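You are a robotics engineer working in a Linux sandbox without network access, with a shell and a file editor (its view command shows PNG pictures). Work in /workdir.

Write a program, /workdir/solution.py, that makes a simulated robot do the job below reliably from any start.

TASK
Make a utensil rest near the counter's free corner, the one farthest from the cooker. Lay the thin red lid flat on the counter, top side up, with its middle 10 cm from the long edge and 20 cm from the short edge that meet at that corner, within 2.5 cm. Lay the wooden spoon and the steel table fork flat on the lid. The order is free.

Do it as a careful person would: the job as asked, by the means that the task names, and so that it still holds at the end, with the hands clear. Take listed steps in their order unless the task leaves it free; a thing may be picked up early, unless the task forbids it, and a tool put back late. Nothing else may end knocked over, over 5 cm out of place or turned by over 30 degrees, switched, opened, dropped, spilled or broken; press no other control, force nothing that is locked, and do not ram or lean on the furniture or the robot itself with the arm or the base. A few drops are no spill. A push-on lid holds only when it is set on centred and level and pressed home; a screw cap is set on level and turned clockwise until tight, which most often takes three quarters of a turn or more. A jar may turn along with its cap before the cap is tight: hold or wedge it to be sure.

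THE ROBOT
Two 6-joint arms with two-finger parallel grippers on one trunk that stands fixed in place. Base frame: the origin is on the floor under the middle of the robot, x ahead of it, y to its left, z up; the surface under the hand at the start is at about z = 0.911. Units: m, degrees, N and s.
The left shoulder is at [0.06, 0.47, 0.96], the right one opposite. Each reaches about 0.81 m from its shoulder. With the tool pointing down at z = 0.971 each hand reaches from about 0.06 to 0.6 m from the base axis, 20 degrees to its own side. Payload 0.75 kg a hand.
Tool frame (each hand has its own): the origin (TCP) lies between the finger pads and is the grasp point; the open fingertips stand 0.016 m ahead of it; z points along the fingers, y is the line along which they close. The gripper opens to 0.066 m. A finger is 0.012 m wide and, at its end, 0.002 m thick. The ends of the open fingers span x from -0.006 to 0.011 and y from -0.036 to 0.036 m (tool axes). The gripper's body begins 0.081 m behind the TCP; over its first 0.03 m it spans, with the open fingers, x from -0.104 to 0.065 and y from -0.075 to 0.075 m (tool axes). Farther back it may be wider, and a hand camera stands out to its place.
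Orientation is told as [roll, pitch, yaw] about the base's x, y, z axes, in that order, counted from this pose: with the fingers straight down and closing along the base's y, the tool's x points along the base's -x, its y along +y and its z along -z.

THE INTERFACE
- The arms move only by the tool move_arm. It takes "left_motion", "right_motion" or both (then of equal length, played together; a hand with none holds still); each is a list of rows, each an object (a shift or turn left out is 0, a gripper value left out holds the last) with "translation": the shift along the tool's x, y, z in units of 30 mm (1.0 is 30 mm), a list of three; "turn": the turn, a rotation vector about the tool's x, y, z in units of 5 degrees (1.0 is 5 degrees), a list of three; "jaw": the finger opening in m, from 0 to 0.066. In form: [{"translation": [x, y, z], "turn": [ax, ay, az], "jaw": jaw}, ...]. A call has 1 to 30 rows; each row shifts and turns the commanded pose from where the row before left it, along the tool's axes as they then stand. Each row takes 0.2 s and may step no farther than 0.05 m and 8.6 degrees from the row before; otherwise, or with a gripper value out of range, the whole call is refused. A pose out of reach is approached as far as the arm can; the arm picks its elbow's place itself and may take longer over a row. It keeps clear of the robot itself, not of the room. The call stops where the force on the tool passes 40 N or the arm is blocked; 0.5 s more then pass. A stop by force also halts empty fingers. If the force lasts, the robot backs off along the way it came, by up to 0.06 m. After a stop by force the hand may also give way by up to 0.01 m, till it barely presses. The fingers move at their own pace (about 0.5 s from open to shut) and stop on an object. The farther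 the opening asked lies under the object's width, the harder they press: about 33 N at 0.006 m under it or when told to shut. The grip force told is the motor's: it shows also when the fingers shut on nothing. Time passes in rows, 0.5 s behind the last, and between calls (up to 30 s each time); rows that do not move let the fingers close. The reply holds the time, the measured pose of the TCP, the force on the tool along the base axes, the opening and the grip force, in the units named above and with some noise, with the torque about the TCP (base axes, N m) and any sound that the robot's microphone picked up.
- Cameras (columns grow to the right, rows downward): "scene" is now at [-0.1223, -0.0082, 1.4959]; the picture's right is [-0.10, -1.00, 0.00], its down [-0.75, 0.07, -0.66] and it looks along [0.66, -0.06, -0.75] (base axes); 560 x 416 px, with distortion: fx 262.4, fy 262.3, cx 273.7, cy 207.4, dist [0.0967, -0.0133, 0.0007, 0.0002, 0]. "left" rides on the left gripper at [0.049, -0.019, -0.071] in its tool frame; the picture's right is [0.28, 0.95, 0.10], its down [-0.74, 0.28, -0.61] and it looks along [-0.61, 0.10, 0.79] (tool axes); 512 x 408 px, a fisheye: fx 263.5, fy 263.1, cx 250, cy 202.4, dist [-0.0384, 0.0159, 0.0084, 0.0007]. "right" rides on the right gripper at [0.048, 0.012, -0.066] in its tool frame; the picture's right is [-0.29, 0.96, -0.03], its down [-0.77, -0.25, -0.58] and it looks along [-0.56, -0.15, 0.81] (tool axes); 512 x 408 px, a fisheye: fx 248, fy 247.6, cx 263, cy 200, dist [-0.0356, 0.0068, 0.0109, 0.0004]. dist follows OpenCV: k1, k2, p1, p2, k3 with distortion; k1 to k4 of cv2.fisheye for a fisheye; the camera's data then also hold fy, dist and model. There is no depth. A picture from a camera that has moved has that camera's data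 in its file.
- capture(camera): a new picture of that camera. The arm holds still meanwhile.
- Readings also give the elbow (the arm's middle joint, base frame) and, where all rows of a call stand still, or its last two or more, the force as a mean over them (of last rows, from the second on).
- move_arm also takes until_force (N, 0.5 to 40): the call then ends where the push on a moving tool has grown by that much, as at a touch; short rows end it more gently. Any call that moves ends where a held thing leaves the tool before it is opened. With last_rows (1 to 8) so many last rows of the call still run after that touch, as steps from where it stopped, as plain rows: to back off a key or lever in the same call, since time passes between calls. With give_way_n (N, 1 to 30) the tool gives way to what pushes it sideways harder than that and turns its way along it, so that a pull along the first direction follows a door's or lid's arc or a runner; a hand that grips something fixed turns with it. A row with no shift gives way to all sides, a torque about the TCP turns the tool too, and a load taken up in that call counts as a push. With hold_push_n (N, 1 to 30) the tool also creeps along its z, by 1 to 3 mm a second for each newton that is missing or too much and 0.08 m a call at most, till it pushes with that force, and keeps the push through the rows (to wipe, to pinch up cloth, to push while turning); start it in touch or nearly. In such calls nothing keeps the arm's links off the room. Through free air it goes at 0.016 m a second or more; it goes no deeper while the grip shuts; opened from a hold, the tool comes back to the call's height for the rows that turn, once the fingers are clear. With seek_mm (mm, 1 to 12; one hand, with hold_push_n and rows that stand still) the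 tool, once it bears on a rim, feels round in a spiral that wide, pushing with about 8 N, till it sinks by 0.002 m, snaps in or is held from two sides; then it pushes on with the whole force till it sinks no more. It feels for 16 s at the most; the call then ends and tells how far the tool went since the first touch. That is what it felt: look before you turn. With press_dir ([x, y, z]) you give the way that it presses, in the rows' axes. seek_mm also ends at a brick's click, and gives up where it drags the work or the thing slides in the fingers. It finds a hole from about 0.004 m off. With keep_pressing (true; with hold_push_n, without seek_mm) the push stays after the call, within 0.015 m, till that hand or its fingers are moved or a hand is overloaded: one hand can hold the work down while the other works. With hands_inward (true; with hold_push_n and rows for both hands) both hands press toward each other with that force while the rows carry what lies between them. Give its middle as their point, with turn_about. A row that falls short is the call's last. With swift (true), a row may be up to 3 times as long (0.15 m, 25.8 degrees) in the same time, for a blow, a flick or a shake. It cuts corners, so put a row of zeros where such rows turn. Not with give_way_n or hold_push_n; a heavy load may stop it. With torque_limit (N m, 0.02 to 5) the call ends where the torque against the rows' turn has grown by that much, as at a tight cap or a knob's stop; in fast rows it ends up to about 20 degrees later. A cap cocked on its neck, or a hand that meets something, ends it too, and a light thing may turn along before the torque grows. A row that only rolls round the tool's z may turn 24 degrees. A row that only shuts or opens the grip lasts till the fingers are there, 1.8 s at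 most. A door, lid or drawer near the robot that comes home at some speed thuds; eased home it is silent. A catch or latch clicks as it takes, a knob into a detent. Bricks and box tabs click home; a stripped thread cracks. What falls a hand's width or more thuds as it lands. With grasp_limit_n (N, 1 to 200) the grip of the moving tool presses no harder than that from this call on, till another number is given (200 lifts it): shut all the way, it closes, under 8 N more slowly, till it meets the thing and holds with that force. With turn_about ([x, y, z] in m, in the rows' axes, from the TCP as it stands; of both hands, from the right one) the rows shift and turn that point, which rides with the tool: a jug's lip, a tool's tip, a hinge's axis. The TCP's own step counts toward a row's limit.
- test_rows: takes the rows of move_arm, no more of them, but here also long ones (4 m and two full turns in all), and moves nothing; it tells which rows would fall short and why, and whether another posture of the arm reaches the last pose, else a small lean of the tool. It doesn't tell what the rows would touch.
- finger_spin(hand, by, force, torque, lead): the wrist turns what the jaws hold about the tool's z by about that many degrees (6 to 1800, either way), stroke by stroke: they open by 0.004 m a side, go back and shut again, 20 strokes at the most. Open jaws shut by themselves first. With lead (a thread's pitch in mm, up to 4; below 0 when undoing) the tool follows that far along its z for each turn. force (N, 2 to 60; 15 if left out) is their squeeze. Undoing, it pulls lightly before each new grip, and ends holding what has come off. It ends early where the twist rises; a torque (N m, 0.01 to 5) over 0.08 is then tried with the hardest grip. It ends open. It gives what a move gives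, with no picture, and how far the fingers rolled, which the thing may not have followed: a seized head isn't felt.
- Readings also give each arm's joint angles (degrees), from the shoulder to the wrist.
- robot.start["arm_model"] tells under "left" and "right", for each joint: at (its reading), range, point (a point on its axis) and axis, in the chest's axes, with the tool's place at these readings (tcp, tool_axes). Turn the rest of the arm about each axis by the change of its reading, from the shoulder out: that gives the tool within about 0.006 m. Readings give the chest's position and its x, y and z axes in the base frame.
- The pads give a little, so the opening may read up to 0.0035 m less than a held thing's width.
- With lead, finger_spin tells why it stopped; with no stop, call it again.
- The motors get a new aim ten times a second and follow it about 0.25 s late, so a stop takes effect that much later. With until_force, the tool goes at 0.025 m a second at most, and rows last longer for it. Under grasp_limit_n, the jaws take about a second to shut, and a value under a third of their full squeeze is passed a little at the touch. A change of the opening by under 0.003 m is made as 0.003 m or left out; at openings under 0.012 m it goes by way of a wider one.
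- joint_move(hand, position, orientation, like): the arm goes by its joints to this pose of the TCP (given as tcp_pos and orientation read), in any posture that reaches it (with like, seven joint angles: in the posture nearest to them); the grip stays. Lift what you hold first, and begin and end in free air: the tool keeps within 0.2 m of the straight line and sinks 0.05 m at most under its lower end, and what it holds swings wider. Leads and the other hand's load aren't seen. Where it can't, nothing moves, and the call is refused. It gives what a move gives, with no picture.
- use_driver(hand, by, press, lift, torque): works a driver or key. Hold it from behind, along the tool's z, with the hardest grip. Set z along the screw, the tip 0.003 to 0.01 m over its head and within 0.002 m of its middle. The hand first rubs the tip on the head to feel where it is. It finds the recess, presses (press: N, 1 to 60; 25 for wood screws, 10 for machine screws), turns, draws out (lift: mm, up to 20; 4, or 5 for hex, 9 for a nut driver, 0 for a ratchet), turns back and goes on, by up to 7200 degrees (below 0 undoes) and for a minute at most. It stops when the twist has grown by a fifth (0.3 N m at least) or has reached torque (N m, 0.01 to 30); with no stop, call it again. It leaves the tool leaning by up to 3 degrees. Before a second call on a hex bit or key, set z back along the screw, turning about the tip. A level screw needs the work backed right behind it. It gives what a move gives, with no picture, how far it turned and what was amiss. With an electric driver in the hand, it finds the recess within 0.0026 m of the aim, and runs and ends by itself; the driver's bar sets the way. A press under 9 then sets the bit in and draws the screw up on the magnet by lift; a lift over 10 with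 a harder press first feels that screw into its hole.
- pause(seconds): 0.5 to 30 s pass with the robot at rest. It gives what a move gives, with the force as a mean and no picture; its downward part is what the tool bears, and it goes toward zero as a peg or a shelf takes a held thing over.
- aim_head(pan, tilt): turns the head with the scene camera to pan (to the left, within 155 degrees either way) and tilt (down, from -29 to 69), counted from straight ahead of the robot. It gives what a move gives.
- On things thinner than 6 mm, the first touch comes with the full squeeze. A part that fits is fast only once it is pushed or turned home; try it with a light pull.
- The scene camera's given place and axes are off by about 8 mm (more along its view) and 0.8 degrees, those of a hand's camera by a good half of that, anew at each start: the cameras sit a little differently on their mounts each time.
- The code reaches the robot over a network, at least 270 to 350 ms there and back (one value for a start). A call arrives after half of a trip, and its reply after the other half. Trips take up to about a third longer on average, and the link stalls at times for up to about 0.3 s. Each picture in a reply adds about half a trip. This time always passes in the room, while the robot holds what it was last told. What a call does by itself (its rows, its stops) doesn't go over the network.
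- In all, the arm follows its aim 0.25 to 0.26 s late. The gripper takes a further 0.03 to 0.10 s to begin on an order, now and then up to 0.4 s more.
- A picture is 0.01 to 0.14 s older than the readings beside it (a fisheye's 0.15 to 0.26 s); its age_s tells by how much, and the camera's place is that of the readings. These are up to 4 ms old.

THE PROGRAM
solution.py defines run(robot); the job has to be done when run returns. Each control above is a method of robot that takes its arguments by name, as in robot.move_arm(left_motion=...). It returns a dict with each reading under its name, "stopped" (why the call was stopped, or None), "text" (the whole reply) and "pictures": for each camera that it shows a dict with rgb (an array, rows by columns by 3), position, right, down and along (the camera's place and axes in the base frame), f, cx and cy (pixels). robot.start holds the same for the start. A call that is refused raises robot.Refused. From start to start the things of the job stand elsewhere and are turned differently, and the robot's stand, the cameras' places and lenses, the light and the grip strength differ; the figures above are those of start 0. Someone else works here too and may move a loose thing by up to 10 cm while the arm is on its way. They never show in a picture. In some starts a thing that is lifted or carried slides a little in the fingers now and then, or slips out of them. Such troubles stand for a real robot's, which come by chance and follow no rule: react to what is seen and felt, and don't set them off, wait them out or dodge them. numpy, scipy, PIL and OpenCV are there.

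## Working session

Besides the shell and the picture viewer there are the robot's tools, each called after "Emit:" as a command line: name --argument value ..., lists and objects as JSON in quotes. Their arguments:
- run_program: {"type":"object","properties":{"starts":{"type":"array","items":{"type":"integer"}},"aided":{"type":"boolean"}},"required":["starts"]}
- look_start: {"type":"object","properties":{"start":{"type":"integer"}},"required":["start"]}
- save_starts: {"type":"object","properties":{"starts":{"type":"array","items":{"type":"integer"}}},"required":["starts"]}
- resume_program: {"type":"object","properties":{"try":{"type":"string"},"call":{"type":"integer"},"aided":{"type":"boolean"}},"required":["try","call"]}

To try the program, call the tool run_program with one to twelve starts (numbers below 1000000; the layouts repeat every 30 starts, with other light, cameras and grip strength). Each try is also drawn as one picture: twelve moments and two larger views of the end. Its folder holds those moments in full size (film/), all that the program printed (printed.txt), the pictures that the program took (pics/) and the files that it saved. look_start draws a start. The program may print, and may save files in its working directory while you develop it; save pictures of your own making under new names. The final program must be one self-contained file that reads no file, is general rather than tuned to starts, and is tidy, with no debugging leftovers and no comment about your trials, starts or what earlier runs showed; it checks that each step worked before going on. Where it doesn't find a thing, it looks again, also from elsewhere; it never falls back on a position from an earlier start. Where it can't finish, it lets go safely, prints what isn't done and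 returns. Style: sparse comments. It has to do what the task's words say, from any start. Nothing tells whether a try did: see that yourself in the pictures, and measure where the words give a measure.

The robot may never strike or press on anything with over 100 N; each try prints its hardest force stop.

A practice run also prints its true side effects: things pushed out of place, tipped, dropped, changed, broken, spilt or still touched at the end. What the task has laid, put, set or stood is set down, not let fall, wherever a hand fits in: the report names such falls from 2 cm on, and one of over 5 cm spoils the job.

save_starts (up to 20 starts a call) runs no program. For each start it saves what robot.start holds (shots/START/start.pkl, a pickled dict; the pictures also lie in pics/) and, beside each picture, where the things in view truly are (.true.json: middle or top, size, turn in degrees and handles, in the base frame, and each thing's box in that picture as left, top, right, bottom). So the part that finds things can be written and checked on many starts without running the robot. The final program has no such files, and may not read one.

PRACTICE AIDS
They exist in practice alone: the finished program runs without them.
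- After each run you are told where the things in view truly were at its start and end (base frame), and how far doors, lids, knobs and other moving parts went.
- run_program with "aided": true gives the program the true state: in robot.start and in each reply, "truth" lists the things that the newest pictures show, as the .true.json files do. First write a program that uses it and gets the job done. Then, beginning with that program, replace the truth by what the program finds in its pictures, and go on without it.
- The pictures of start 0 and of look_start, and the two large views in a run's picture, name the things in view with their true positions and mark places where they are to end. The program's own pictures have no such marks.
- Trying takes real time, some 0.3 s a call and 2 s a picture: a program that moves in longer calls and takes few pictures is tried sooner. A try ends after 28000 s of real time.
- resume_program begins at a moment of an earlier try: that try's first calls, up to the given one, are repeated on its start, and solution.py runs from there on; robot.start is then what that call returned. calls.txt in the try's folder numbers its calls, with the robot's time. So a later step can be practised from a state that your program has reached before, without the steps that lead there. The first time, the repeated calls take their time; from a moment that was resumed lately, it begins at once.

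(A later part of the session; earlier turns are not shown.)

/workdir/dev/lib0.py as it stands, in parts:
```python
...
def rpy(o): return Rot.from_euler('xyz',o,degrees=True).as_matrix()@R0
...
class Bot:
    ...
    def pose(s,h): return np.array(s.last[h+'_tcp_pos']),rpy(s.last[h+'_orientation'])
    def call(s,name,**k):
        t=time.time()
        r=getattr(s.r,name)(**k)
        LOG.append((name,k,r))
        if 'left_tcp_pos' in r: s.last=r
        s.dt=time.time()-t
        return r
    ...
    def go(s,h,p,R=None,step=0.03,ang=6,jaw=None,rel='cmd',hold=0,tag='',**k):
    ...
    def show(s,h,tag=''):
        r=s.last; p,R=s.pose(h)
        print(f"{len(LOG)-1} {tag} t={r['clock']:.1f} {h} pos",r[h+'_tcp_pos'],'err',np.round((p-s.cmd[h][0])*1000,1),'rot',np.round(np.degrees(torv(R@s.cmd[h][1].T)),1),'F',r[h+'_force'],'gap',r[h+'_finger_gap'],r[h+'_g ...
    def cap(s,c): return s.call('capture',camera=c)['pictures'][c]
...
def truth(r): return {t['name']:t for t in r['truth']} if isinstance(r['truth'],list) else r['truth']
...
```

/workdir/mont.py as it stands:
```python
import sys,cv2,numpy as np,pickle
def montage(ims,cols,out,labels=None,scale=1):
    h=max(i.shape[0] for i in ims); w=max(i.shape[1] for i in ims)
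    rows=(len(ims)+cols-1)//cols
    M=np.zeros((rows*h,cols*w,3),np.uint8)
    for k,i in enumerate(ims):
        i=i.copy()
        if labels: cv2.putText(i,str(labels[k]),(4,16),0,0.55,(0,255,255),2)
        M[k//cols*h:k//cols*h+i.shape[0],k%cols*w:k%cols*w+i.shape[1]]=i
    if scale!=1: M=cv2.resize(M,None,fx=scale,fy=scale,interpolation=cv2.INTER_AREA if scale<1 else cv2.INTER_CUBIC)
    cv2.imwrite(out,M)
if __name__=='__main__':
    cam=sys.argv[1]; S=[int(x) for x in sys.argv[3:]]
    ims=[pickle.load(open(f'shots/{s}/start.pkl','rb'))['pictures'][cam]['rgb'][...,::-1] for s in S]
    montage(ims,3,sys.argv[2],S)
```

```bash
cd /workdir/dev && cat > e4.py <<'E'
def touch(b,h,f=4,n=20,tag=''):
    p,R=b.cmd[h]
    r=b.call('move_arm',**{h+'_motion':[{}]*n},hold_push_n=f,press_dir=(R.T@np.array([0,0,-1.])).tolist())
    b.cmd[h]=(np.r_[p[:2],b.pose(h)[0][2]-0.008],R)
    b.show(h,'touch '+tag)
    return b.pose(h)[0]
def main(robot):
    b=Bot(robot); h='right'
    T=truth(robot.start); L=T['lid']; c=np.array(L['centre']); y=L['yaw']
    u=np.array([np.cos(np.radians(y)),np.sin(np.radians(y)),0]); v=np.array([-u[1],u[0],0])
    b.call('joint_move',hand='left',position=[0.25,0.6,1.2],orientation=[0,0,0])
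    R=rpy([0,0,y+180])
    def at(a,bb,z): return np.array([*(c+a*u+bb*v)[:2],z])
    b.go(h,at(0,0,1.0),R,jaw=0,tag='over')
    for bb in (0,0.02,0.028,0.034,0.04,0.046):
        b.go(h,at(0,bb,0.975),R,tag='over')
        p=touch(b,h,tag=f'lid {bb}')
        print('   lid coords',np.round([(p-c)@u,(p-c)@v,p[2]],4),truth(b.call('capture',camera='right'))['lid'])
        b.go(h,np.r_[b.cmd[h][0][:2],0.99],R,tag='up')
    b.go(h,at(0,-0.043,0.99),R,jaw=0.04,hold=3)
    L=truth(b.call('capture',camera='right'))['lid']; print(L)
    touch(b,h,4,25); b.cap('right')
    b.call('move_arm',right_motion=[{'jaw':0}]); b.show(h,'shut'); b.cap('right')
    b.go(h,b.cmd[h][0]+[0,0,0.06],step=0.01,tag='lift'); b.cap('right')
    print(truth(b.call('capture',camera='scene'))['lid'])
E
cat lib0.py e4.py > ../solution.py
```

```text
(no output)
```

Emit:
run_program --starts '[0]' --aided true

```text
start 0: the program ran to its end; ended at 68 s after 35 calls; force stops 0; side effects: none; picture: runs/007_start0/film.png
truly, at the start (base frame, m): lid middle [0.414, -0.203, 0.929], turned -86.0 degrees; laminate counter top [0.715, -0.423, 0.911], turned -85.0 degrees; wooden spoon middle [0.516, -0.101, 0.919], turned -74.0 degrees; fork middle [0.515, 0.205, 0.922], turned 66.0 degrees; pepper mill head middle [0.594, -0.477, 1.054], turned to 0.0 degrees (shut 0.0, open 360.0); pepper mill middle [0.594, -0.477, 0.97], turned -69.0 degrees
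truly, at the end (base frame, m): lid middle [0.407, -0.207, 0.929], turned -90.0 degrees; wooden spoon middle [0.516, -0.101, 0.919], turned -74.0 degrees; fork middle [0.515, 0.205, 0.922], turned 66.0 degrees; pepper mill middle [0.594, -0.477, 0.97], turned -69.0 degrees; pepper mill head middle [0.594, -0.477, 1.054], turned to 0.0 degrees (shut 0.0, open 360.0); potato masher middle [0.704, -0.381, 0.941], turned 95.0 degrees
truly, parts that move: pepper mill head turns from 0 (shut) to 360 (open) degrees: 0 at the start, 0 to 0 on the way, 0 at the end
] F [-5.0, -2.1, 2.5] gap 0.0 26.1  [] 0.6s
16 touch lid 0.034 t=36.0 right pos [0.4491, -0.2008, 0.944] err [ 1.2 -0.2  8. ] rot [ 0.5 -0.7  0.1] F [6.5, 4.9, 11.0] gap 0.0 25.6  [] 3.4s
   lid coords [3.00e-04 3.52e-02 9.44e-01] {'name': 'lid', 'centre': [0.414, -0.204, 0.938], 'size': [0.17, 0.098, 0.017], 'yaw': -89.0, 'tilt': 23, 'foot_top_z': [0.911, 0.964]}
18 up t=37.8 right pos [0.4467, -0.2026, 0.9758] err [ -1.2  -2.  -14.2] rot [-0.7  1.2  0.1] F [-5.7, -3.6, -7.9] gap 0.0 25.0  [] 1.1s
19 over t=38.9 right pos [0.4515, -0.2017, 0.9764] err [-2.4 -1.5  1.4] rot [-0.   0.1  0.2] F [-12.7, -7.5, -2.8] gap 0.0 25.7  [] 0.6s
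20 touch lid 0.04 t=43.8 right pos [0.4564, -0.1996, 0.9442] err [2.5 0.6 8. ] rot [ 0.9 -0.9  0.1] F [0.0, 1.5, 7.2] gap 0.0 25.4  [] 3.4s
   lid coords [-4.000e-04  4.250e-02  9.442e-01] {'name': 'lid', 'centre': [0.413, -0.205, 0.938], 'size': [0.17, 0.098, 0.017], 'yaw': -89.0, 'tilt': 24, 'foot_top_z': [0.911, 0.966]}
22 up t=45.6 right pos [0.4532, -0.2016, 0.9793] err [ -0.7  -1.4 -10.7] rot [-0.5  1.1  0.1] F [-8.3, -6.3, -8.1] gap 0.0 25.1  [] 1.1s
23 over t=46.7 right pos [0.4583, -0.1999, 0.9792] err [-1.6 -0.1  4.2] rot [ 0.3 -0.1  0.2] F [-8.6, -5.3, 1.4] gap 0.0 25.7  [] 0.6s
24 touch lid 0.046 t=51.6 right pos [0.461, -0.1983, 0.9266] err [1.1 1.5 8. ] rot [ 0.6 -0.6  0.1] F [9.0, 6.0, 16.9] gap 0.0 25.4  [] 3.1s
   lid coords [-0.0014  0.0472  0.9266] {'name': 'lid', 'centre': [0.4, -0.206, 0.929], 'size': [0.17, 0.098, 0.017], 'yaw': -89.0, 'tilt': 0, 'foot_top_z': [0.921, 0.938]}
26 up t=53.6 right pos [0.4594, -0.2004, 0.97] err [ -0.5  -0.6 -20. ] rot [-0.9  1.6  0.2] F [-3.6, -2.1, -9.4] gap 0.0 26.1  [] 1.1s
27  t=55.6 right pos [0.3727, -0.2064, 0.9779] err [  1.6  -0.4 -12.1] rot [-1.   1.1 -0.2] F [16.4, 12.7, 3.1] gap 0.0399 0.0  [] 1.1s
{'name': 'lid', 'centre': [0.4, -0.206, 0.929], 'size': [0.17, 0.098, 0.017], 'yaw': -89.0, 'tilt': 0, 'foot_top_z': [0.921, 0.938]}
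29 touch  t=62.0 right pos [0.3726, -0.2061, 0.9515] err [ 1.5 -0.1  8. ] rot [ 0.4 -0.7 -0.2] F [4.8, 4.5, 10.3] gap 0.0399 0.5  [] 3.9s
31 shut t=63.9 right pos [0.3714, -0.2063, 0.9503] err [ 0.3 -0.3  6.8] rot [ 0.5 -0.4 -0.2] F [4.2, 3.8, 6.1] gap 0.0 25.4  [] 1.1s
33 lift t=66.7 right pos [0.3707, -0.2067, 0.9911] err [ -0.4  -0.7 -12.4] rot [-1.   1.4 -0.1] F [-0.4, 0.0, -8.3] gap 0.0 25.9  [] 1.7s
{'name': 'lid', 'centre': [0.407, -0.207, 0.929], 'size': [0.17, 0.098, 0.017], 'yaw': -90.0, 'tilt': 0, 'foot_top_z': [0.921, 0.938]}
```

```bash
cd /workdir/runs; d=$(ls -d */ | tail -1); echo $d; grep -a coords $d/printed.txt | cut -c1-200; cd /workdir; cat > last.py <<'E'
import cv2,glob,sys
from mont import montage
d=sys.argv[1]; F=sorted(glob.glob(f'runs/{d}*/pics/*.png'))
sel=eval('F['+sys.argv[2]+']')
montage([cv2.imread(f) for f in sel],int(sys.argv[3]) if len(sys.argv)>3 else 3,'v/a.png',[f.split('/')[-1][:-4] for f in sel],float(sys.argv[4]) if len(sys.argv)>4 else 1)
E
python3 last.py 007 -9:
```

```text
007_start0/
   lid coords [-0.0017  0.001   0.9501] {'name': 'lid', 'centre': [0.415, -0.203, 0.929], 'size': [0.17, 0.098, 0.017], 'yaw': -86.0, 'tilt': 0, 'foot_top_z': [0.921, 0.938]}
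   lid coords [-0.0016  0.0212  0.9496] {'name': 'lid', 'centre': [0.414, -0.203, 0.929], 'size': [0.17, 0.098, 0.017], 'yaw': -86.0, 'tilt': 0, 'foot_top_z': [0.921, 0.938]}
   lid coords [0.     0.0316 0.9491] {'name': 'lid', 'centre': [0.416, -0.204, 0.933], 'size': [0.17, 0.098, 0.017], 'yaw': -86.0, 'tilt': 9, 'foot_top_z': [0.917, 0.949]}
   lid coords [3.00e-04 3.52e-02 9.44e-01] {'name': 'lid', 'centre': [0.414, -0.204, 0.938], 'size': [0.17, 0.098, 0.017], 'yaw': -89.0, 'tilt': 23, 'foot_top_z': [0.911, 0.964]}
   lid coords [-4.000e-04  4.250e-02  9.442e-01] {'name': 'lid', 'centre': [0.413, -0.205, 0.938], 'size': [0.17, 0.098, 0.017], 'yaw': -89.0, 'tilt': 24, 'foot_top_z': [0.911, 0.966]}
   lid coords [-0.0014  0.0472  0.9266] {'name': 'lid', 'centre': [0.4, -0.206, 0.929], 'size': [0.17, 0.098, 0.017], 'yaw': -89.0, 'tilt': 0, 'foot_top_z': [0.921, 0.938]}
```

View /workdir/v/a.png

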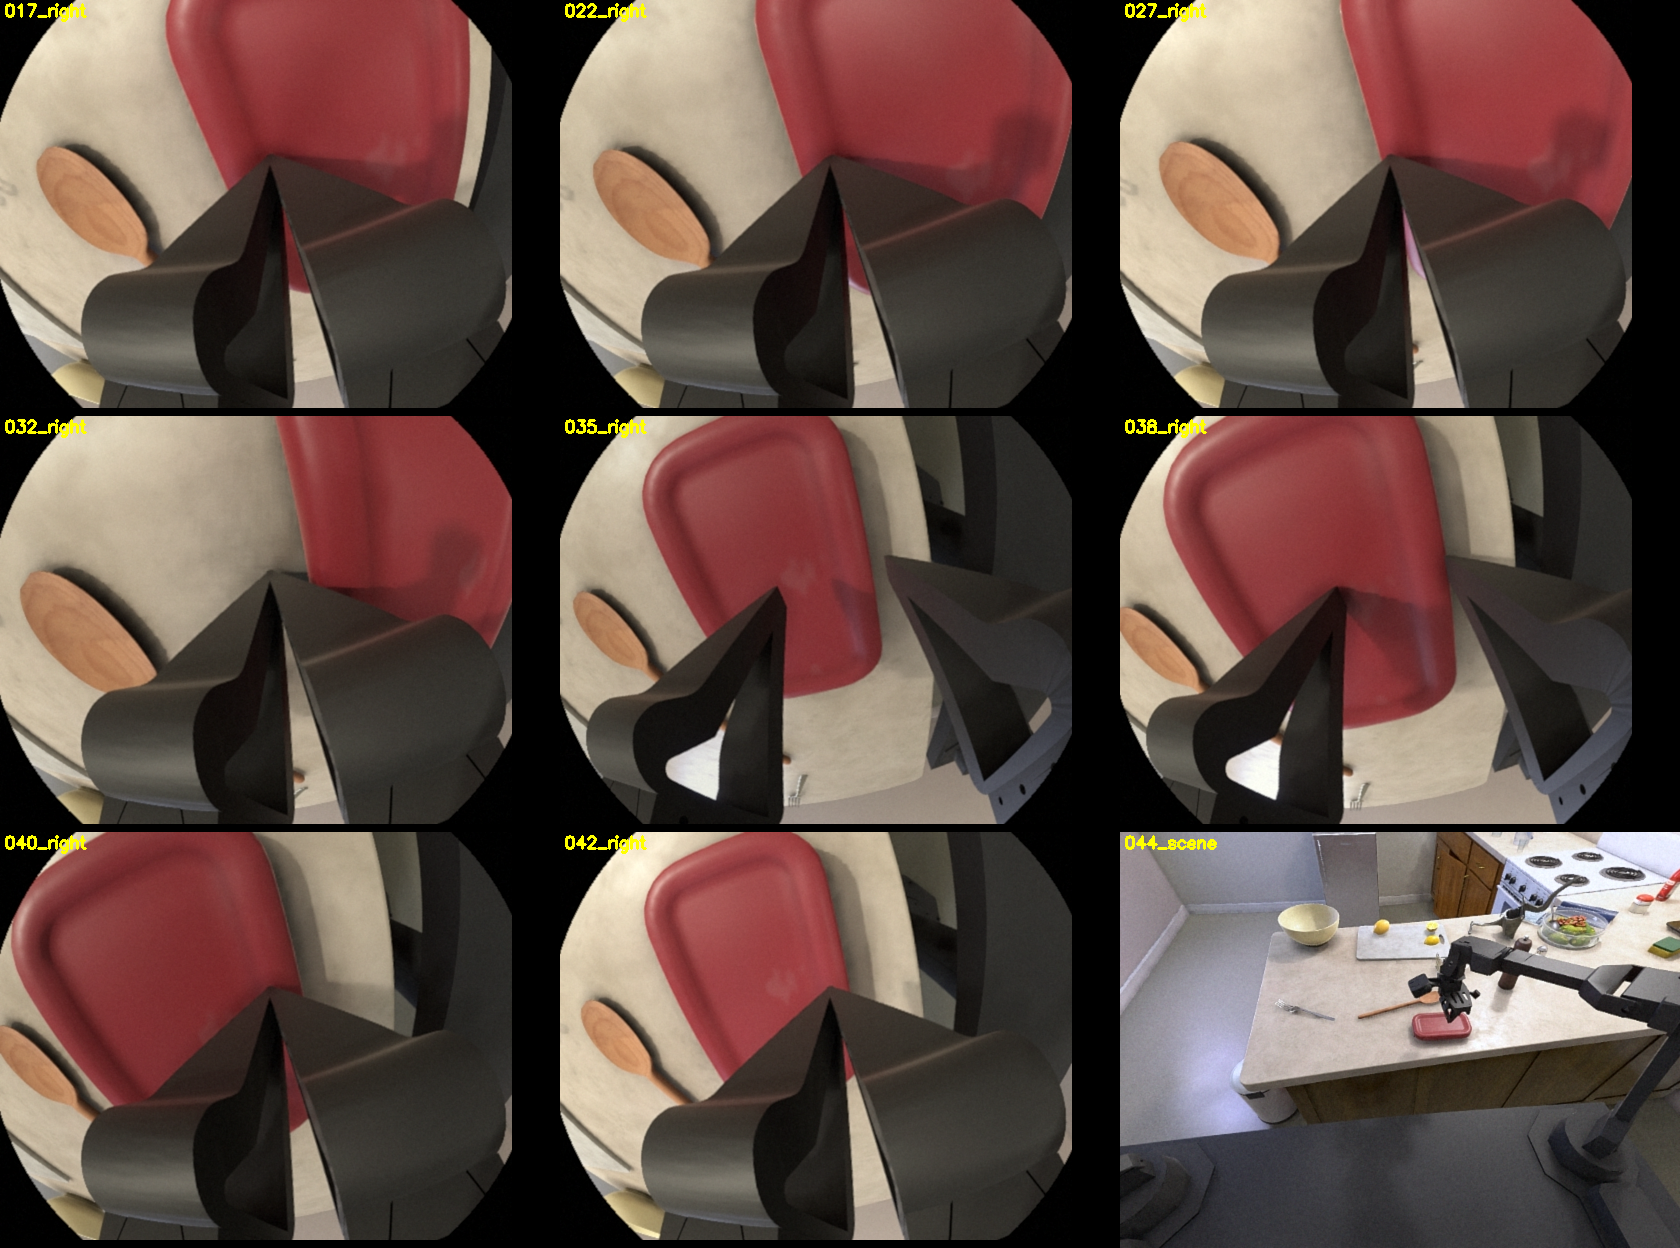

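```bash
cd /workdir/dev && cat > e5.py <<'E'
def touch(b,h,f=4,n=20,tag=''):
    p,R=b.cmd[h]
    r=b.call('move_arm',**{h+'_motion':[{}]*n},hold_push_n=f,press_dir=(R.T@np.array([0,0,-1.])).tolist())
    b.cmd[h]=(np.r_[p[:2],b.pose(h)[0][2]-0.008],R)
    b.show(h,'touch '+tag)
    return b.pose(h)[0]
def main(robot):
    b=Bot(robot); h='right'
    def lid(cam='right'):
        L=truth(b.call('capture',camera=cam))['lid']; print('   LID',L['centre'],L['yaw'],L['tilt'],L['foot_top_z']); c=np.array(L['centre']); y=L['yaw']
        u=np.array([np.cos(np.radians(y)),np.sin(np.radians(y)),0]); v=np.array([-u[1],u[0],0])
        return y,(lambda a,bb,z: np.array([*(c+a*u+bb*v)[:2],z]))
    b.call('joint_move',hand='left',position=[0.25,0.6,1.2],orientation=[0,0,0])
    y,at=lid()
    for name,a,bb,dy in (('long',0,-0.045,180),('short',-0.078,0,90)):
        R=rpy([0,0,y+dy])
        b.go(h,at(a,bb,1.0),R,jaw=0.05,hold=3)
        b.go(h,at(a,bb,0.975),R)
        touch(b,h,4,20); lid()
        b.call('move_arm',right_motion=[{'jaw':0}]+[{}]*3,hold_push_n=3); b.show(h,'shut'); lid()
        b.go(h,b.cmd[h][0]+[0,0,0.05],step=0.01,tag='lift'); lid()
        b.go(h,b.cmd[h][0]+[0,0,-0.045],step=0.01,tag='down',hold=2)
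        b.go(h,b.cmd[h][0],jaw=0.05,hold=2)
        b.go(h,b.cmd[h][0]+[0,0,0.06],tag='up'); y,at=lid()
    R=rpy([0,0,y+180])
    b.go(h,at(0,0,1.0),R,jaw=0.05,hold=3)
    b.go(h,at(0,0,0.975),R,jaw=0.0,hold=3)
    touch(b,h,4,20); lid()
    b.go(h,b.cmd[h][0]+[-0.03,0.12,0],step=0.008,hold_push_n=4,tag='drag'); lid()
    b.go(h,b.cmd[h][0]+[0,0,0.06],tag='up'); y,at=lid()
    R=rpy([0,0,y+90])
    b.go(h,at(0,0,1.0),R,jaw=0.066,hold=3)
    b.go(h,at(0,0,0.975),R)
    touch(b,h,4,20); lid()
    b.go(h,b.cmd[h][0]+[0.03,-0.12,0],step=0.008,hold_push_n=4,tag='drag'); lid()
    b.go(h,b.cmd[h][0],rpy([0,0,y+130]),ang=3,hold_push_n=6,tag='turn'); lid()
    b.go(h,b.cmd[h][0]+[0,0,0.06],tag='up'); y,at=lid()
E
cat lib0.py e5.py > ../solution.py
```

```text
(no output)
```

Emit:
run_program --starts '[0]' --aided true

```text
start 0: the program ran to its end; ended at 90 s after 44 calls; force stops 0; side effects: none; picture: runs/008_start0/film.png
truly, at the start (base frame, m): lid middle [0.414, -0.203, 0.929], turned -86.0 degrees; laminate counter top [0.715, -0.423, 0.911], turned -85.0 degrees; wooden spoon middle [0.516, -0.101, 0.919], turned -74.0 degrees; fork middle [0.515, 0.205, 0.922], turned 66.0 degrees; pepper mill head middle [0.594, -0.477, 1.054], turned to 0.0 degrees (shut 0.0, open 360.0); pepper mill middle [0.594, -0.477, 0.97], turned -69.0 degrees
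truly, at the end (base frame, m): lid middle [0.423, -0.211, 0.929], turned -75.0 degrees; laminate counter top [0.715, -0.423, 0.911], turned -85.0 degrees; wooden spoon middle [0.516, -0.101, 0.919], turned -74.0 degrees; fork middle [0.515, 0.205, 0.922], turned 66.0 degrees; pepper mill middle [0.594, -0.477, 0.97], turned -69.0 degrees; pepper mill head middle [0.594, -0.477, 1.054], turned to 0.0 degrees (shut 0.0, open 360.0); potato masher middle [0.704, -0.381, 0.941], turned 95.0 degrees
truly, parts that move: pepper mill head turns from 0 (shut) to 360 (open) degrees: 0 at the start, 0 to 0 on the way, 0 at the end
938]
21 lift t=42.7 right pos [0.4051, -0.1279, 0.9852] err [-1.5 -1.7 -6.8] rot [-0.6  0.6 -0.1] F [-10.8, -10.4, -8.2] gap 0.0109 32.7  [] 2.2s
   LID [0.409, -0.213, 0.967] -85.0 2 [0.956, 0.978]
23 down t=45.5 right pos [0.4069, -0.1259, 0.9532] err [0.3 0.3 6.2] rot [ 0.4 -0.5 -0.1] F [3.4, 3.2, 6.5] gap 0.0109 33.0  [] 2.2s
24  t=47.2 right pos [0.4066, -0.1257, 0.9532] err [0.  0.5 6.2] rot [ 0.5 -0.4  0. ] F [-0.6, 0.2, 5.1] gap 0.0497 0.1  [] 1.2s
25 up t=48.5 right pos [0.4056, -0.1268, 0.9993] err [-1.  -0.6 -7.7] rot [-0.3  0.6  0. ] F [-9.3, -10.3, -7.0] gap 0.0497 0.2  [] 0.8s
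   LID [0.41, -0.211, 0.929] -85.0 0 [0.921, 0.938]
27  t=53.7 right pos [0.4108, -0.2091, 0.9901] err [ 0.8  1.9 -9.9] rot [-0.8  1.  -0. ] F [16.1, 14.0, 4.8] gap 0.0497 0.0  [] 2.8s
28  t=55.3 right pos [0.4092, -0.2111, 0.9682] err [-0.8 -0.1 -6.8] rot [-0.6  0.8 -0. ] F [10.3, 9.1, 1.7] gap 0.0 25.8  [] 1.2s
29 touch  t=60.2 right pos [0.4097, -0.2107, 0.9498] err [-0.3  0.3  8. ] rot [ 0.5 -0.6 -0. ] F [8.5, 5.8, 14.9] gap 0.0 26.0  [] 3.6s
   LID [0.41, -0.211, 0.929] -85.0 0 [0.921, 0.938]
31 drag t=64.8 right pos [0.387, -0.0986, 0.9499] err [ 7.  -7.6  8.1] rot [ 1.1 -1.8 -0.6] F [-10.9, -19.6, 9.8] gap 0.0 25.9  [] 3.9s
   LID [0.389, -0.101, 0.929] -86.0 0 [0.921, 0.938]
33 up t=66.8 right pos [0.3794, -0.0951, 0.9854] err [ -0.6  -4.1 -16.4] rot [-0.7  0.1 -0. ] F [-8.6, -12.4, -7.9] gap 0.0 25.6  [] 1.5s
   LID [0.386, -0.099, 0.929] -86.0 0 [0.921, 0.938]
35  t=72.1 right pos [0.3855, -0.0994, 0.9871] err [ -0.5  -0.4 -12.9] rot [-0.2  0.3  0.1] F [6.7, 6.9, 4.1] gap 0.0661 0.1  [] 3.2s
36  t=73.2 right pos [0.3862, -0.099, 0.9677] err [ 0.2  0.  -7.3] rot [ 0.1 -0.1  0.1] F [6.5, 8.4, 6.2] gap 0.0661 0.2  [] 1.0s
37 touch  t=78.1 right pos [0.3873, -0.0988, 0.9501] err [1.3 0.2 8. ] rot [ 0.6 -0.7 -0.1] F [1.4, 3.4, 10.3] gap 0.0661 0.0  [] 4.3s
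   LID [0.386, -0.099, 0.929] -85.0 0 [0.921, 0.938]
39 drag t=82.8 right pos [0.4148, -0.2142, 0.9499] err [-1.2  4.8  7.8] rot [ 0.5 -0.1  0.4] F [13.8, 14.8, 11.9] gap 0.0655 0.0  [] 3.7s
   LID [0.412, -0.212, 0.929] -86.0 0 [0.921, 0.938]
41 turn t=87.0 right pos [0.4171, -0.22, 0.9509] err [ 1.1 -1.   8.8] rot [ 0.5 -0.5 -1.1] F [7.0, 5.2, 9.6] gap 0.0658 0.1  [] 3.6s
   LID [0.425, -0.21, 0.929] -75.0 0 [0.921, 0.938]
43 up t=89.0 right pos [0.4153, -0.2211, 0.991] err [ -0.7  -2.1 -11.1] rot [-1.   1.8 -0.2] F [-1.3, -0.9, -9.5] gap 0.0661 0.0  [] 1.3s
   LID [0.423, -0.211, 0.929] -75.0 0 [0.921, 0.938]
```

```bash
cd /workdir/runs; d=$(ls -d */ | tail -1); echo $d; head -22 $d/printed.txt | cut -c1-200; cd /workdir; python3 last.py 008 4:13
```

```text
008_start0/
   LID [0.414, -0.203, 0.929] -86.0 0 [0.921, 0.938]
3  t=8.0 right pos [0.3698, -0.205, 1.0047] err [0.7 1.1 4.7] rot [ 0.3 -0.4 -0. ] F [3.8, 4.5, 7.5] gap 0.05 0.0  [] 2.7s
4  t=9.0 right pos [0.37, -0.2051, 0.9827] err [0.9 1.  7.7] rot [ 0.6 -0.7 -0. ] F [1.4, 3.1, 6.4] gap 0.05 0.0  [] 0.8s
5 touch  t=13.9 right pos [0.3704, -0.2048, 0.9507] err [1.3 1.3 8. ] rot [ 0.8 -0.8 -0. ] F [-3.2, -0.7, 5.2] gap 0.05 0.0  [] 3.3s
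   LID [0.415, -0.203, 0.929] -86.0 0 [0.921, 0.938]
7 shut t=16.9 right pos [0.3705, -0.2048, 0.9506] err [1.4 1.3 7.9] rot [ 0.8 -0.9  0.1] F [1.8, 1.3, 9.0] gap 0.0109 33.0  [] 2.4s
   LID [0.413, -0.203, 0.93] -87.0 0 [0.921, 0.938]
9 lift t=19.5 right pos [0.3685, -0.2068, 0.9803] err [ -0.6  -0.7 -12.4] rot [-1.1  1.3 -0. ] F [-0.8, 0.4, -9.1] gap 0.0109 33.8  [] 2.0s
   LID [0.41, -0.204, 0.958] -86.0 2 [0.947, 0.97]
11 down t=22.5 right pos [0.3699, -0.2054, 0.9544] err [0.8 0.7 6.7] rot [ 0.5 -0.6  0.1] F [2.7, 3.5, 6.8] gap 0.0109 32.7  [] 2.1s
12  t=24.1 right pos [0.3695, -0.205, 0.9544] err [0.4 1.1 6.7] rot [ 0.6 -0.5  0.1] F [1.1, 1.5, 5.8] gap 0.0497 0.1  [] 1.0s
13 up t=25.8 right pos [0.3684, -0.2071, 0.9963] err [ -0.7  -1.  -11.4] rot [-0.9  1.3  0.1] F [-1.0, -0.5, -8.6] gap 0.0497 0.1  [] 1.0s
   LID [0.412, -0.204, 0.929] -86.0 0 [0.921, 0.938]
15  t=30.8 right pos [0.407, -0.1287, 1.0029] err [ 0.4 -2.5  2.9] rot [-0.1 -0.  -0.1] F [-16.6, -18.0, -8.7] gap 0.0497 0.0  [] 2.5s
16  t=31.9 right pos [0.408, -0.1274, 0.9831] err [ 1.4 -1.2  8.1] rot [ 0.2 -0.4 -0.1] F [4.9, 3.4, 7.3] gap 0.0497 0.1  [] 0.6s
17 touch  t=36.7 right pos [0.4086, -0.1261, 0.95] err [2.  0.1 8. ] rot [ 0.6 -1.  -0.3] F [11.0, 10.4, 19.2] gap 0.05 0.5  [] 3.5s
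   LID [0.412, -0.204, 0.929] -86.0 0 [0.921, 0.938]
19 shut t=40.1 right pos [0.4074, -0.1256, 0.9498] err [0.8 0.6 7.8] rot [ 0.7 -0.8  0. ] F [-7.0, -5.8, 5.2] gap 0.0109 33.1  [] 3.1s
   LID [0.412, -0.21, 0.929] -85.0 0 [0.921, 0.938]
21 lift t=42.7 right pos [0.4051, -0.1279, 0.9852] err [-1.5 -1.7 -6.8] rot [-0.6  0.6 -0.1] F [-10.8, -10.4, -8.2] gap 0.0109 32.7  [] 2.2s
   LID [0.409, -0.213, 0.967] -85.0 2 [0.956, 0.978]
23 down t=45.5 right pos [0.4069, -0.1259, 0.9532] err [0.3 0.3 6.2] rot [ 0.4 -0.5 -0.1] F [3.4, 3.2, 6.5] gap 0.0109 33.0  [] 2.2s
```

View /workdir/v/a.png

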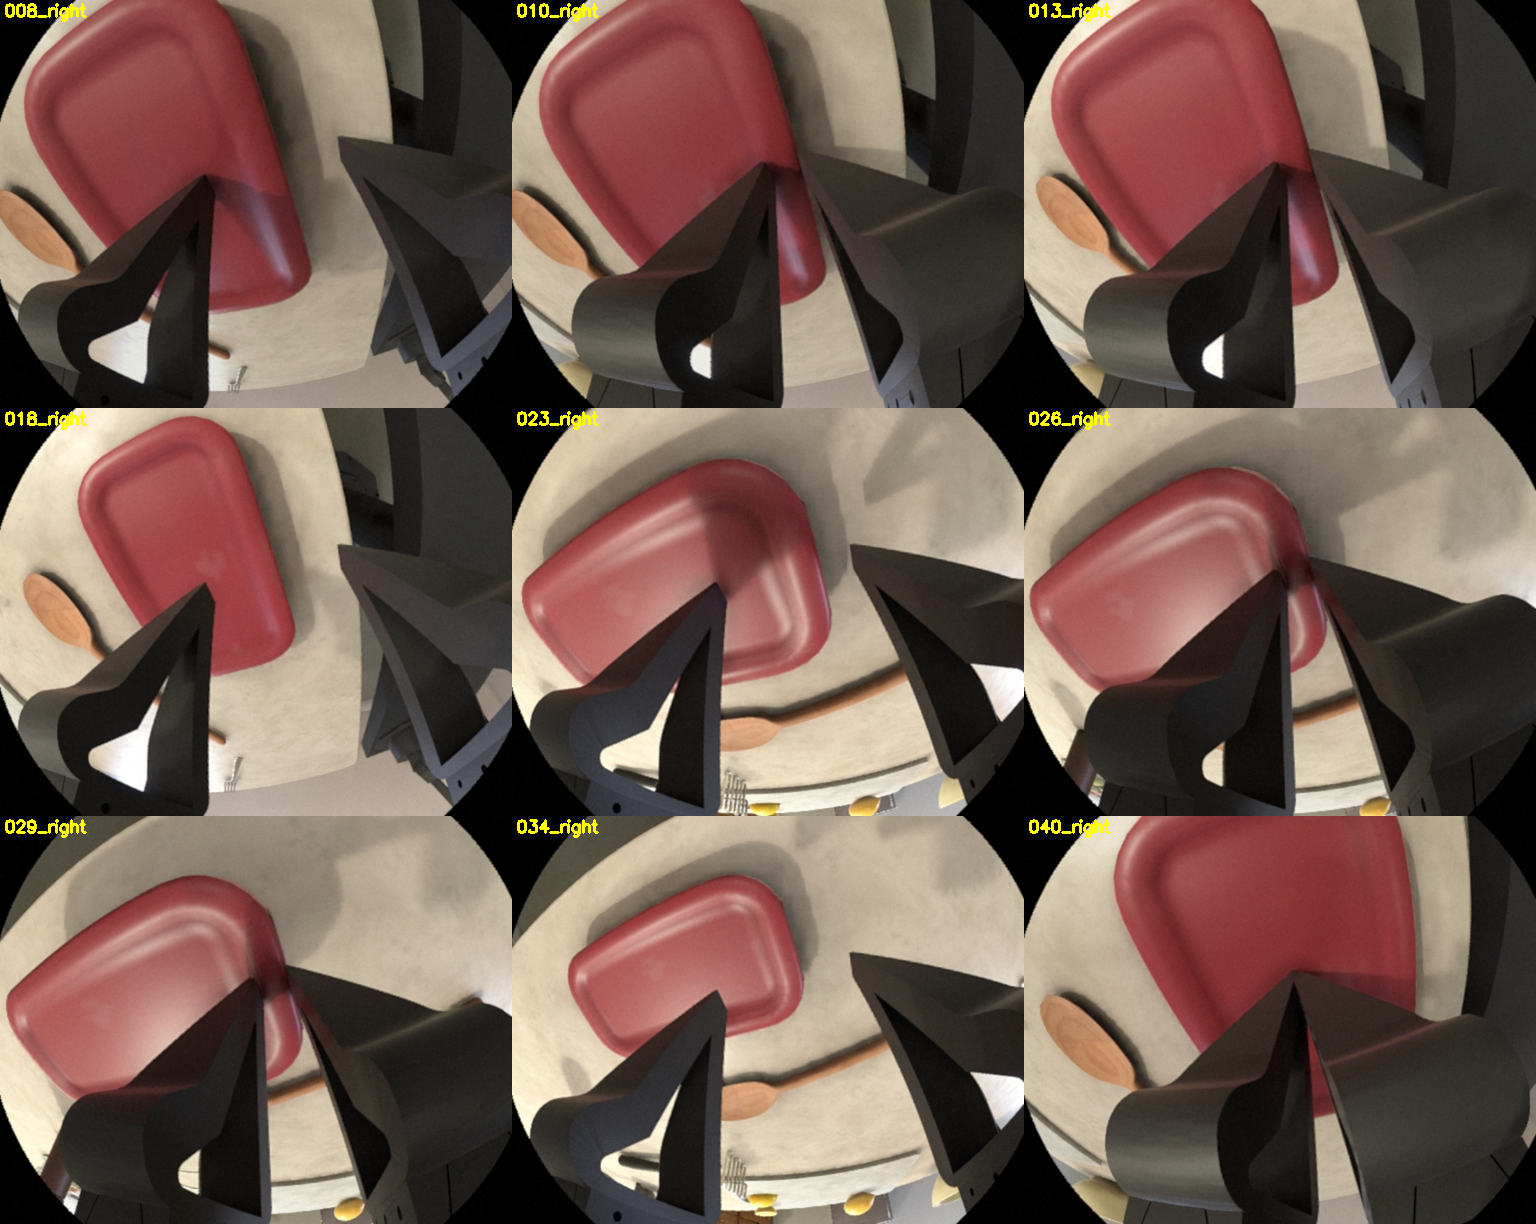

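```bash
cd /workdir/dev && cat > lib1.py <<'E'
import numpy as np, cv2, pickle, time
from scipy.spatial.transform import Rotation as Rot
R0=np.diag([-1.,1.,-1.]); UP=np.array([0,0,1.])
def rpy(o): return Rot.from_euler('xyz',o,degrees=True).as_matrix()@R0
def rv(v): return Rot.from_rotvec(v).as_matrix()
def torv(R): return Rot.from_matrix(R).as_rotvec()
def wrap(a): return (a+np.pi)%(2*np.pi)-np.pi
LOG=[]
class Arm:
    def __init__(s,b,h):
        s.b=b; s.h=h; m=b.r.start['arm_model'][h]; P=np.array(m['point'])+b.r.start['chest position']
        s.S=P[1]; s.L1=np.linalg.norm(P[3]-P[1]); s.L2=np.linalg.norm(P[5]-P[3]); s.L3=np.linalg.norm(np.array(m['tcp'])-m['point'][5])
        s.cmd=s.pose()
    def pose(s): return np.array(s.b.last[s.h+'_tcp_pos']),rpy(s.b.last[s.h+'_orientation'])
    def ik(s,p,R):
        d=p-s.L3*R[:,2]-s.S; hd=np.arctan2(d[1],d[0]); r=np.hypot(d[0],d[1]); D=np.linalg.norm(d)
        if D>0.598: return None
        el=np.arctan2(d[2],r)
        a1=np.pi/2-el-np.arccos((s.L1**2+D*D-s.L2**2)/(2*s.L1*D)); a2=np.pi/2-el+np.arccos((s.L2**2+D*D-s.L1**2)/(2*s.L2*D))
        u=np.array([np.cos(hd),np.sin(hd),0]); l=np.cross(UP,u); f=np.sin(a2)*u+np.cos(a2)*UP; n=np.cross(l,f)
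        z=R[:,2]; q6=np.arccos(f@z); l2=np.cross(f,z); l2/=np.linalg.norm(l2); q5=np.arctan2(np.cross(l,l2)@f,l@l2)
        q7=np.arctan2(np.cross(l2,R[:,1])@z,l2@R[:,1])
        return np.degrees([hd,a1-np.arctan(0.2),a2-a1+np.arctan(0.2),q5,q6,q7])
    def ok(s,p,R):
        q=s.ik(p,R); return q is not None and q[1]<68 and q[4]<123 and abs(q[5])<170
    def polar(s,p,R):
        d=p-s.S; hd=np.arctan2(d[1],d[0]); Q=rv(-hd*UP)@R
        ax=np.cross(-UP,Q[:,2]); n=np.linalg.norm(ax); t=ax/max(n,1e-9)*np.arctan2(n,-Q[2,2])
        Y=rv(-t)@Q@R0
        return np.array([hd,np.hypot(d[0],d[1]),p[2],t[0],t[1],np.arctan2(Y[1,0],Y[0,0])])
    def cart(s,c):
        return np.array([s.S[0]+c[1]*np.cos(c[0]),s.S[1]+c[1]*np.sin(c[0]),c[2]]),rv(c[0]*UP)@rv([c[3],c[4],0])@rv(c[5]*UP)@R0
    def go(s,p,R=None,step=0.03,ang=7,jaw=None,hold=0,tag='',**k):
        p=np.array(p,float); R=s.cmd[1] if R is None else R
        a=s.polar(*s.cmd); c=s.polar(p,R); d=c-a
        n=int(np.ceil(max(1,np.linalg.norm([d[0]*max(a[1],c[1]),d[1],d[2]])/step,np.degrees(np.hypot(abs(d[0]+d[5]),np.hypot(d[3],d[4])+abs(d[0])*0.7))/ang)))
        W=[s.cmd]+[s.cart(a+d*(i+1)/n) for i in range(n)]
        if not all(s.ok(*w) for w in W[1:]): print('   path not ok',[int(s.ok(*w)) for w in W[1:]])
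        rows=[{'translation':(Ra.T@(pb-pa)/0.03).tolist(),'turn':(np.degrees(torv(Ra.T@Rb))/5).tolist()} for (pa,Ra),(pb,Rb) in zip(W,W[1:])]+[{}]*hold
        if jaw is not None: rows[0]['jaw']=jaw
        for i in range(0,len(rows),30):
            r=s.b.call('move_arm',**{s.h+'_motion':rows[i:i+30]},**k)
            if r['stopped']: break
        s.cmd=(p,R); s.show(tag)
    def touch(s,f=4,n=20,tag=''):
        p,R=s.cmd
        r=s.b.call('move_arm',**{s.h+'_motion':[{}]*n},hold_push_n=f,press_dir=(R.T@-UP).tolist())
        s.cmd=(np.r_[p[:2],s.pose()[0][2]-0.008],R); s.show('touch '+tag)
    def show(s,tag=''):
        r=s.b.last; p,R=s.pose(); h=s.h
        print(f"{len(LOG)-1} {tag} t={r['clock']:.1f} {h}",r[h+'_tcp_pos'],'err',np.round((p-s.cmd[0])*1000,1),'rot',np.round(np.degrees(torv(R@s.cmd[1].T)),1),'F',r[h+'_force'],'gap',r[h+'_finger_gap'],r[h+'_gripper_force'],r['stopped'] or '',[l for l in r['text'].split('\n') if 'reach' in l] or '')
class Bot:
    def __init__(s,robot):
        s.r=robot; s.last=robot.start; LOG.append(('start',{},robot.start))
        s.A={h:Arm(s,h) for h in('left','right')}
    def call(s,name,**k):
        r=getattr(s.r,name)(**k)
        LOG.append((name,k,r))
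        if 'left_tcp_pos' in r: s.last=r
        return r
    def cap(s,c): return s.call('capture',camera=c)['pictures'][c]
    def park(s,h):
        A=s.A[h]; sg=1 if h=='left' else -1
        A.go(A.cart(np.r_[A.polar(*A.cmd)[0],0.25,1.14,0,0,0])[0],A.cart(np.r_[A.polar(*A.cmd)[0],0.25,1.14,0,0,0])[1],tag='retract',jaw=0.066)
        A.go(*A.cart(np.array([sg*1.2,0.25,1.14,0,0,0])),tag='park')
def save(): pickle.dump(LOG,open('log.pkl','wb'))
def truth(r): return {t['name']:t for t in r['truth']}
def run(robot):
    try: main(robot)
    finally: save()
E
cat > e6.py <<'E'
def main(robot):
    b=Bot(robot)
    for h in b.A: print(np.round(b.A[h].ik(*b.A[h].pose()),1),robot.start[h+'_joint angles']); b.park(h)
    b.call('aim_head',pan=0,tilt=48); b.cap('scene')
    for h,sg in(('left',1),('right',-1)):
        A=b.A[h]
        for hd,r,t,spins in ((-40,0.48,0,(0,-70,-140,70,140)),(-55,0.58,20,(0,-90,90)),(-25,0.40,0,(0,90,-90) if sg>0 else ()),(-45,0.68,38,(0,-140) )):
            for sp in spins:
                A.go(*A.cart(np.array([np.radians(hd*sg if sg>0 else -hd+10),r,1.05,0,-np.radians(t),np.radians(sp)])),hold=2,tag=f'{hd} {r} {t} {sp}')
                b.cap(h)
        b.park(h)
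    b.cap('scene')
E
cat lib1.py e6.py > ../solution.py
```

```text
(no output)
```

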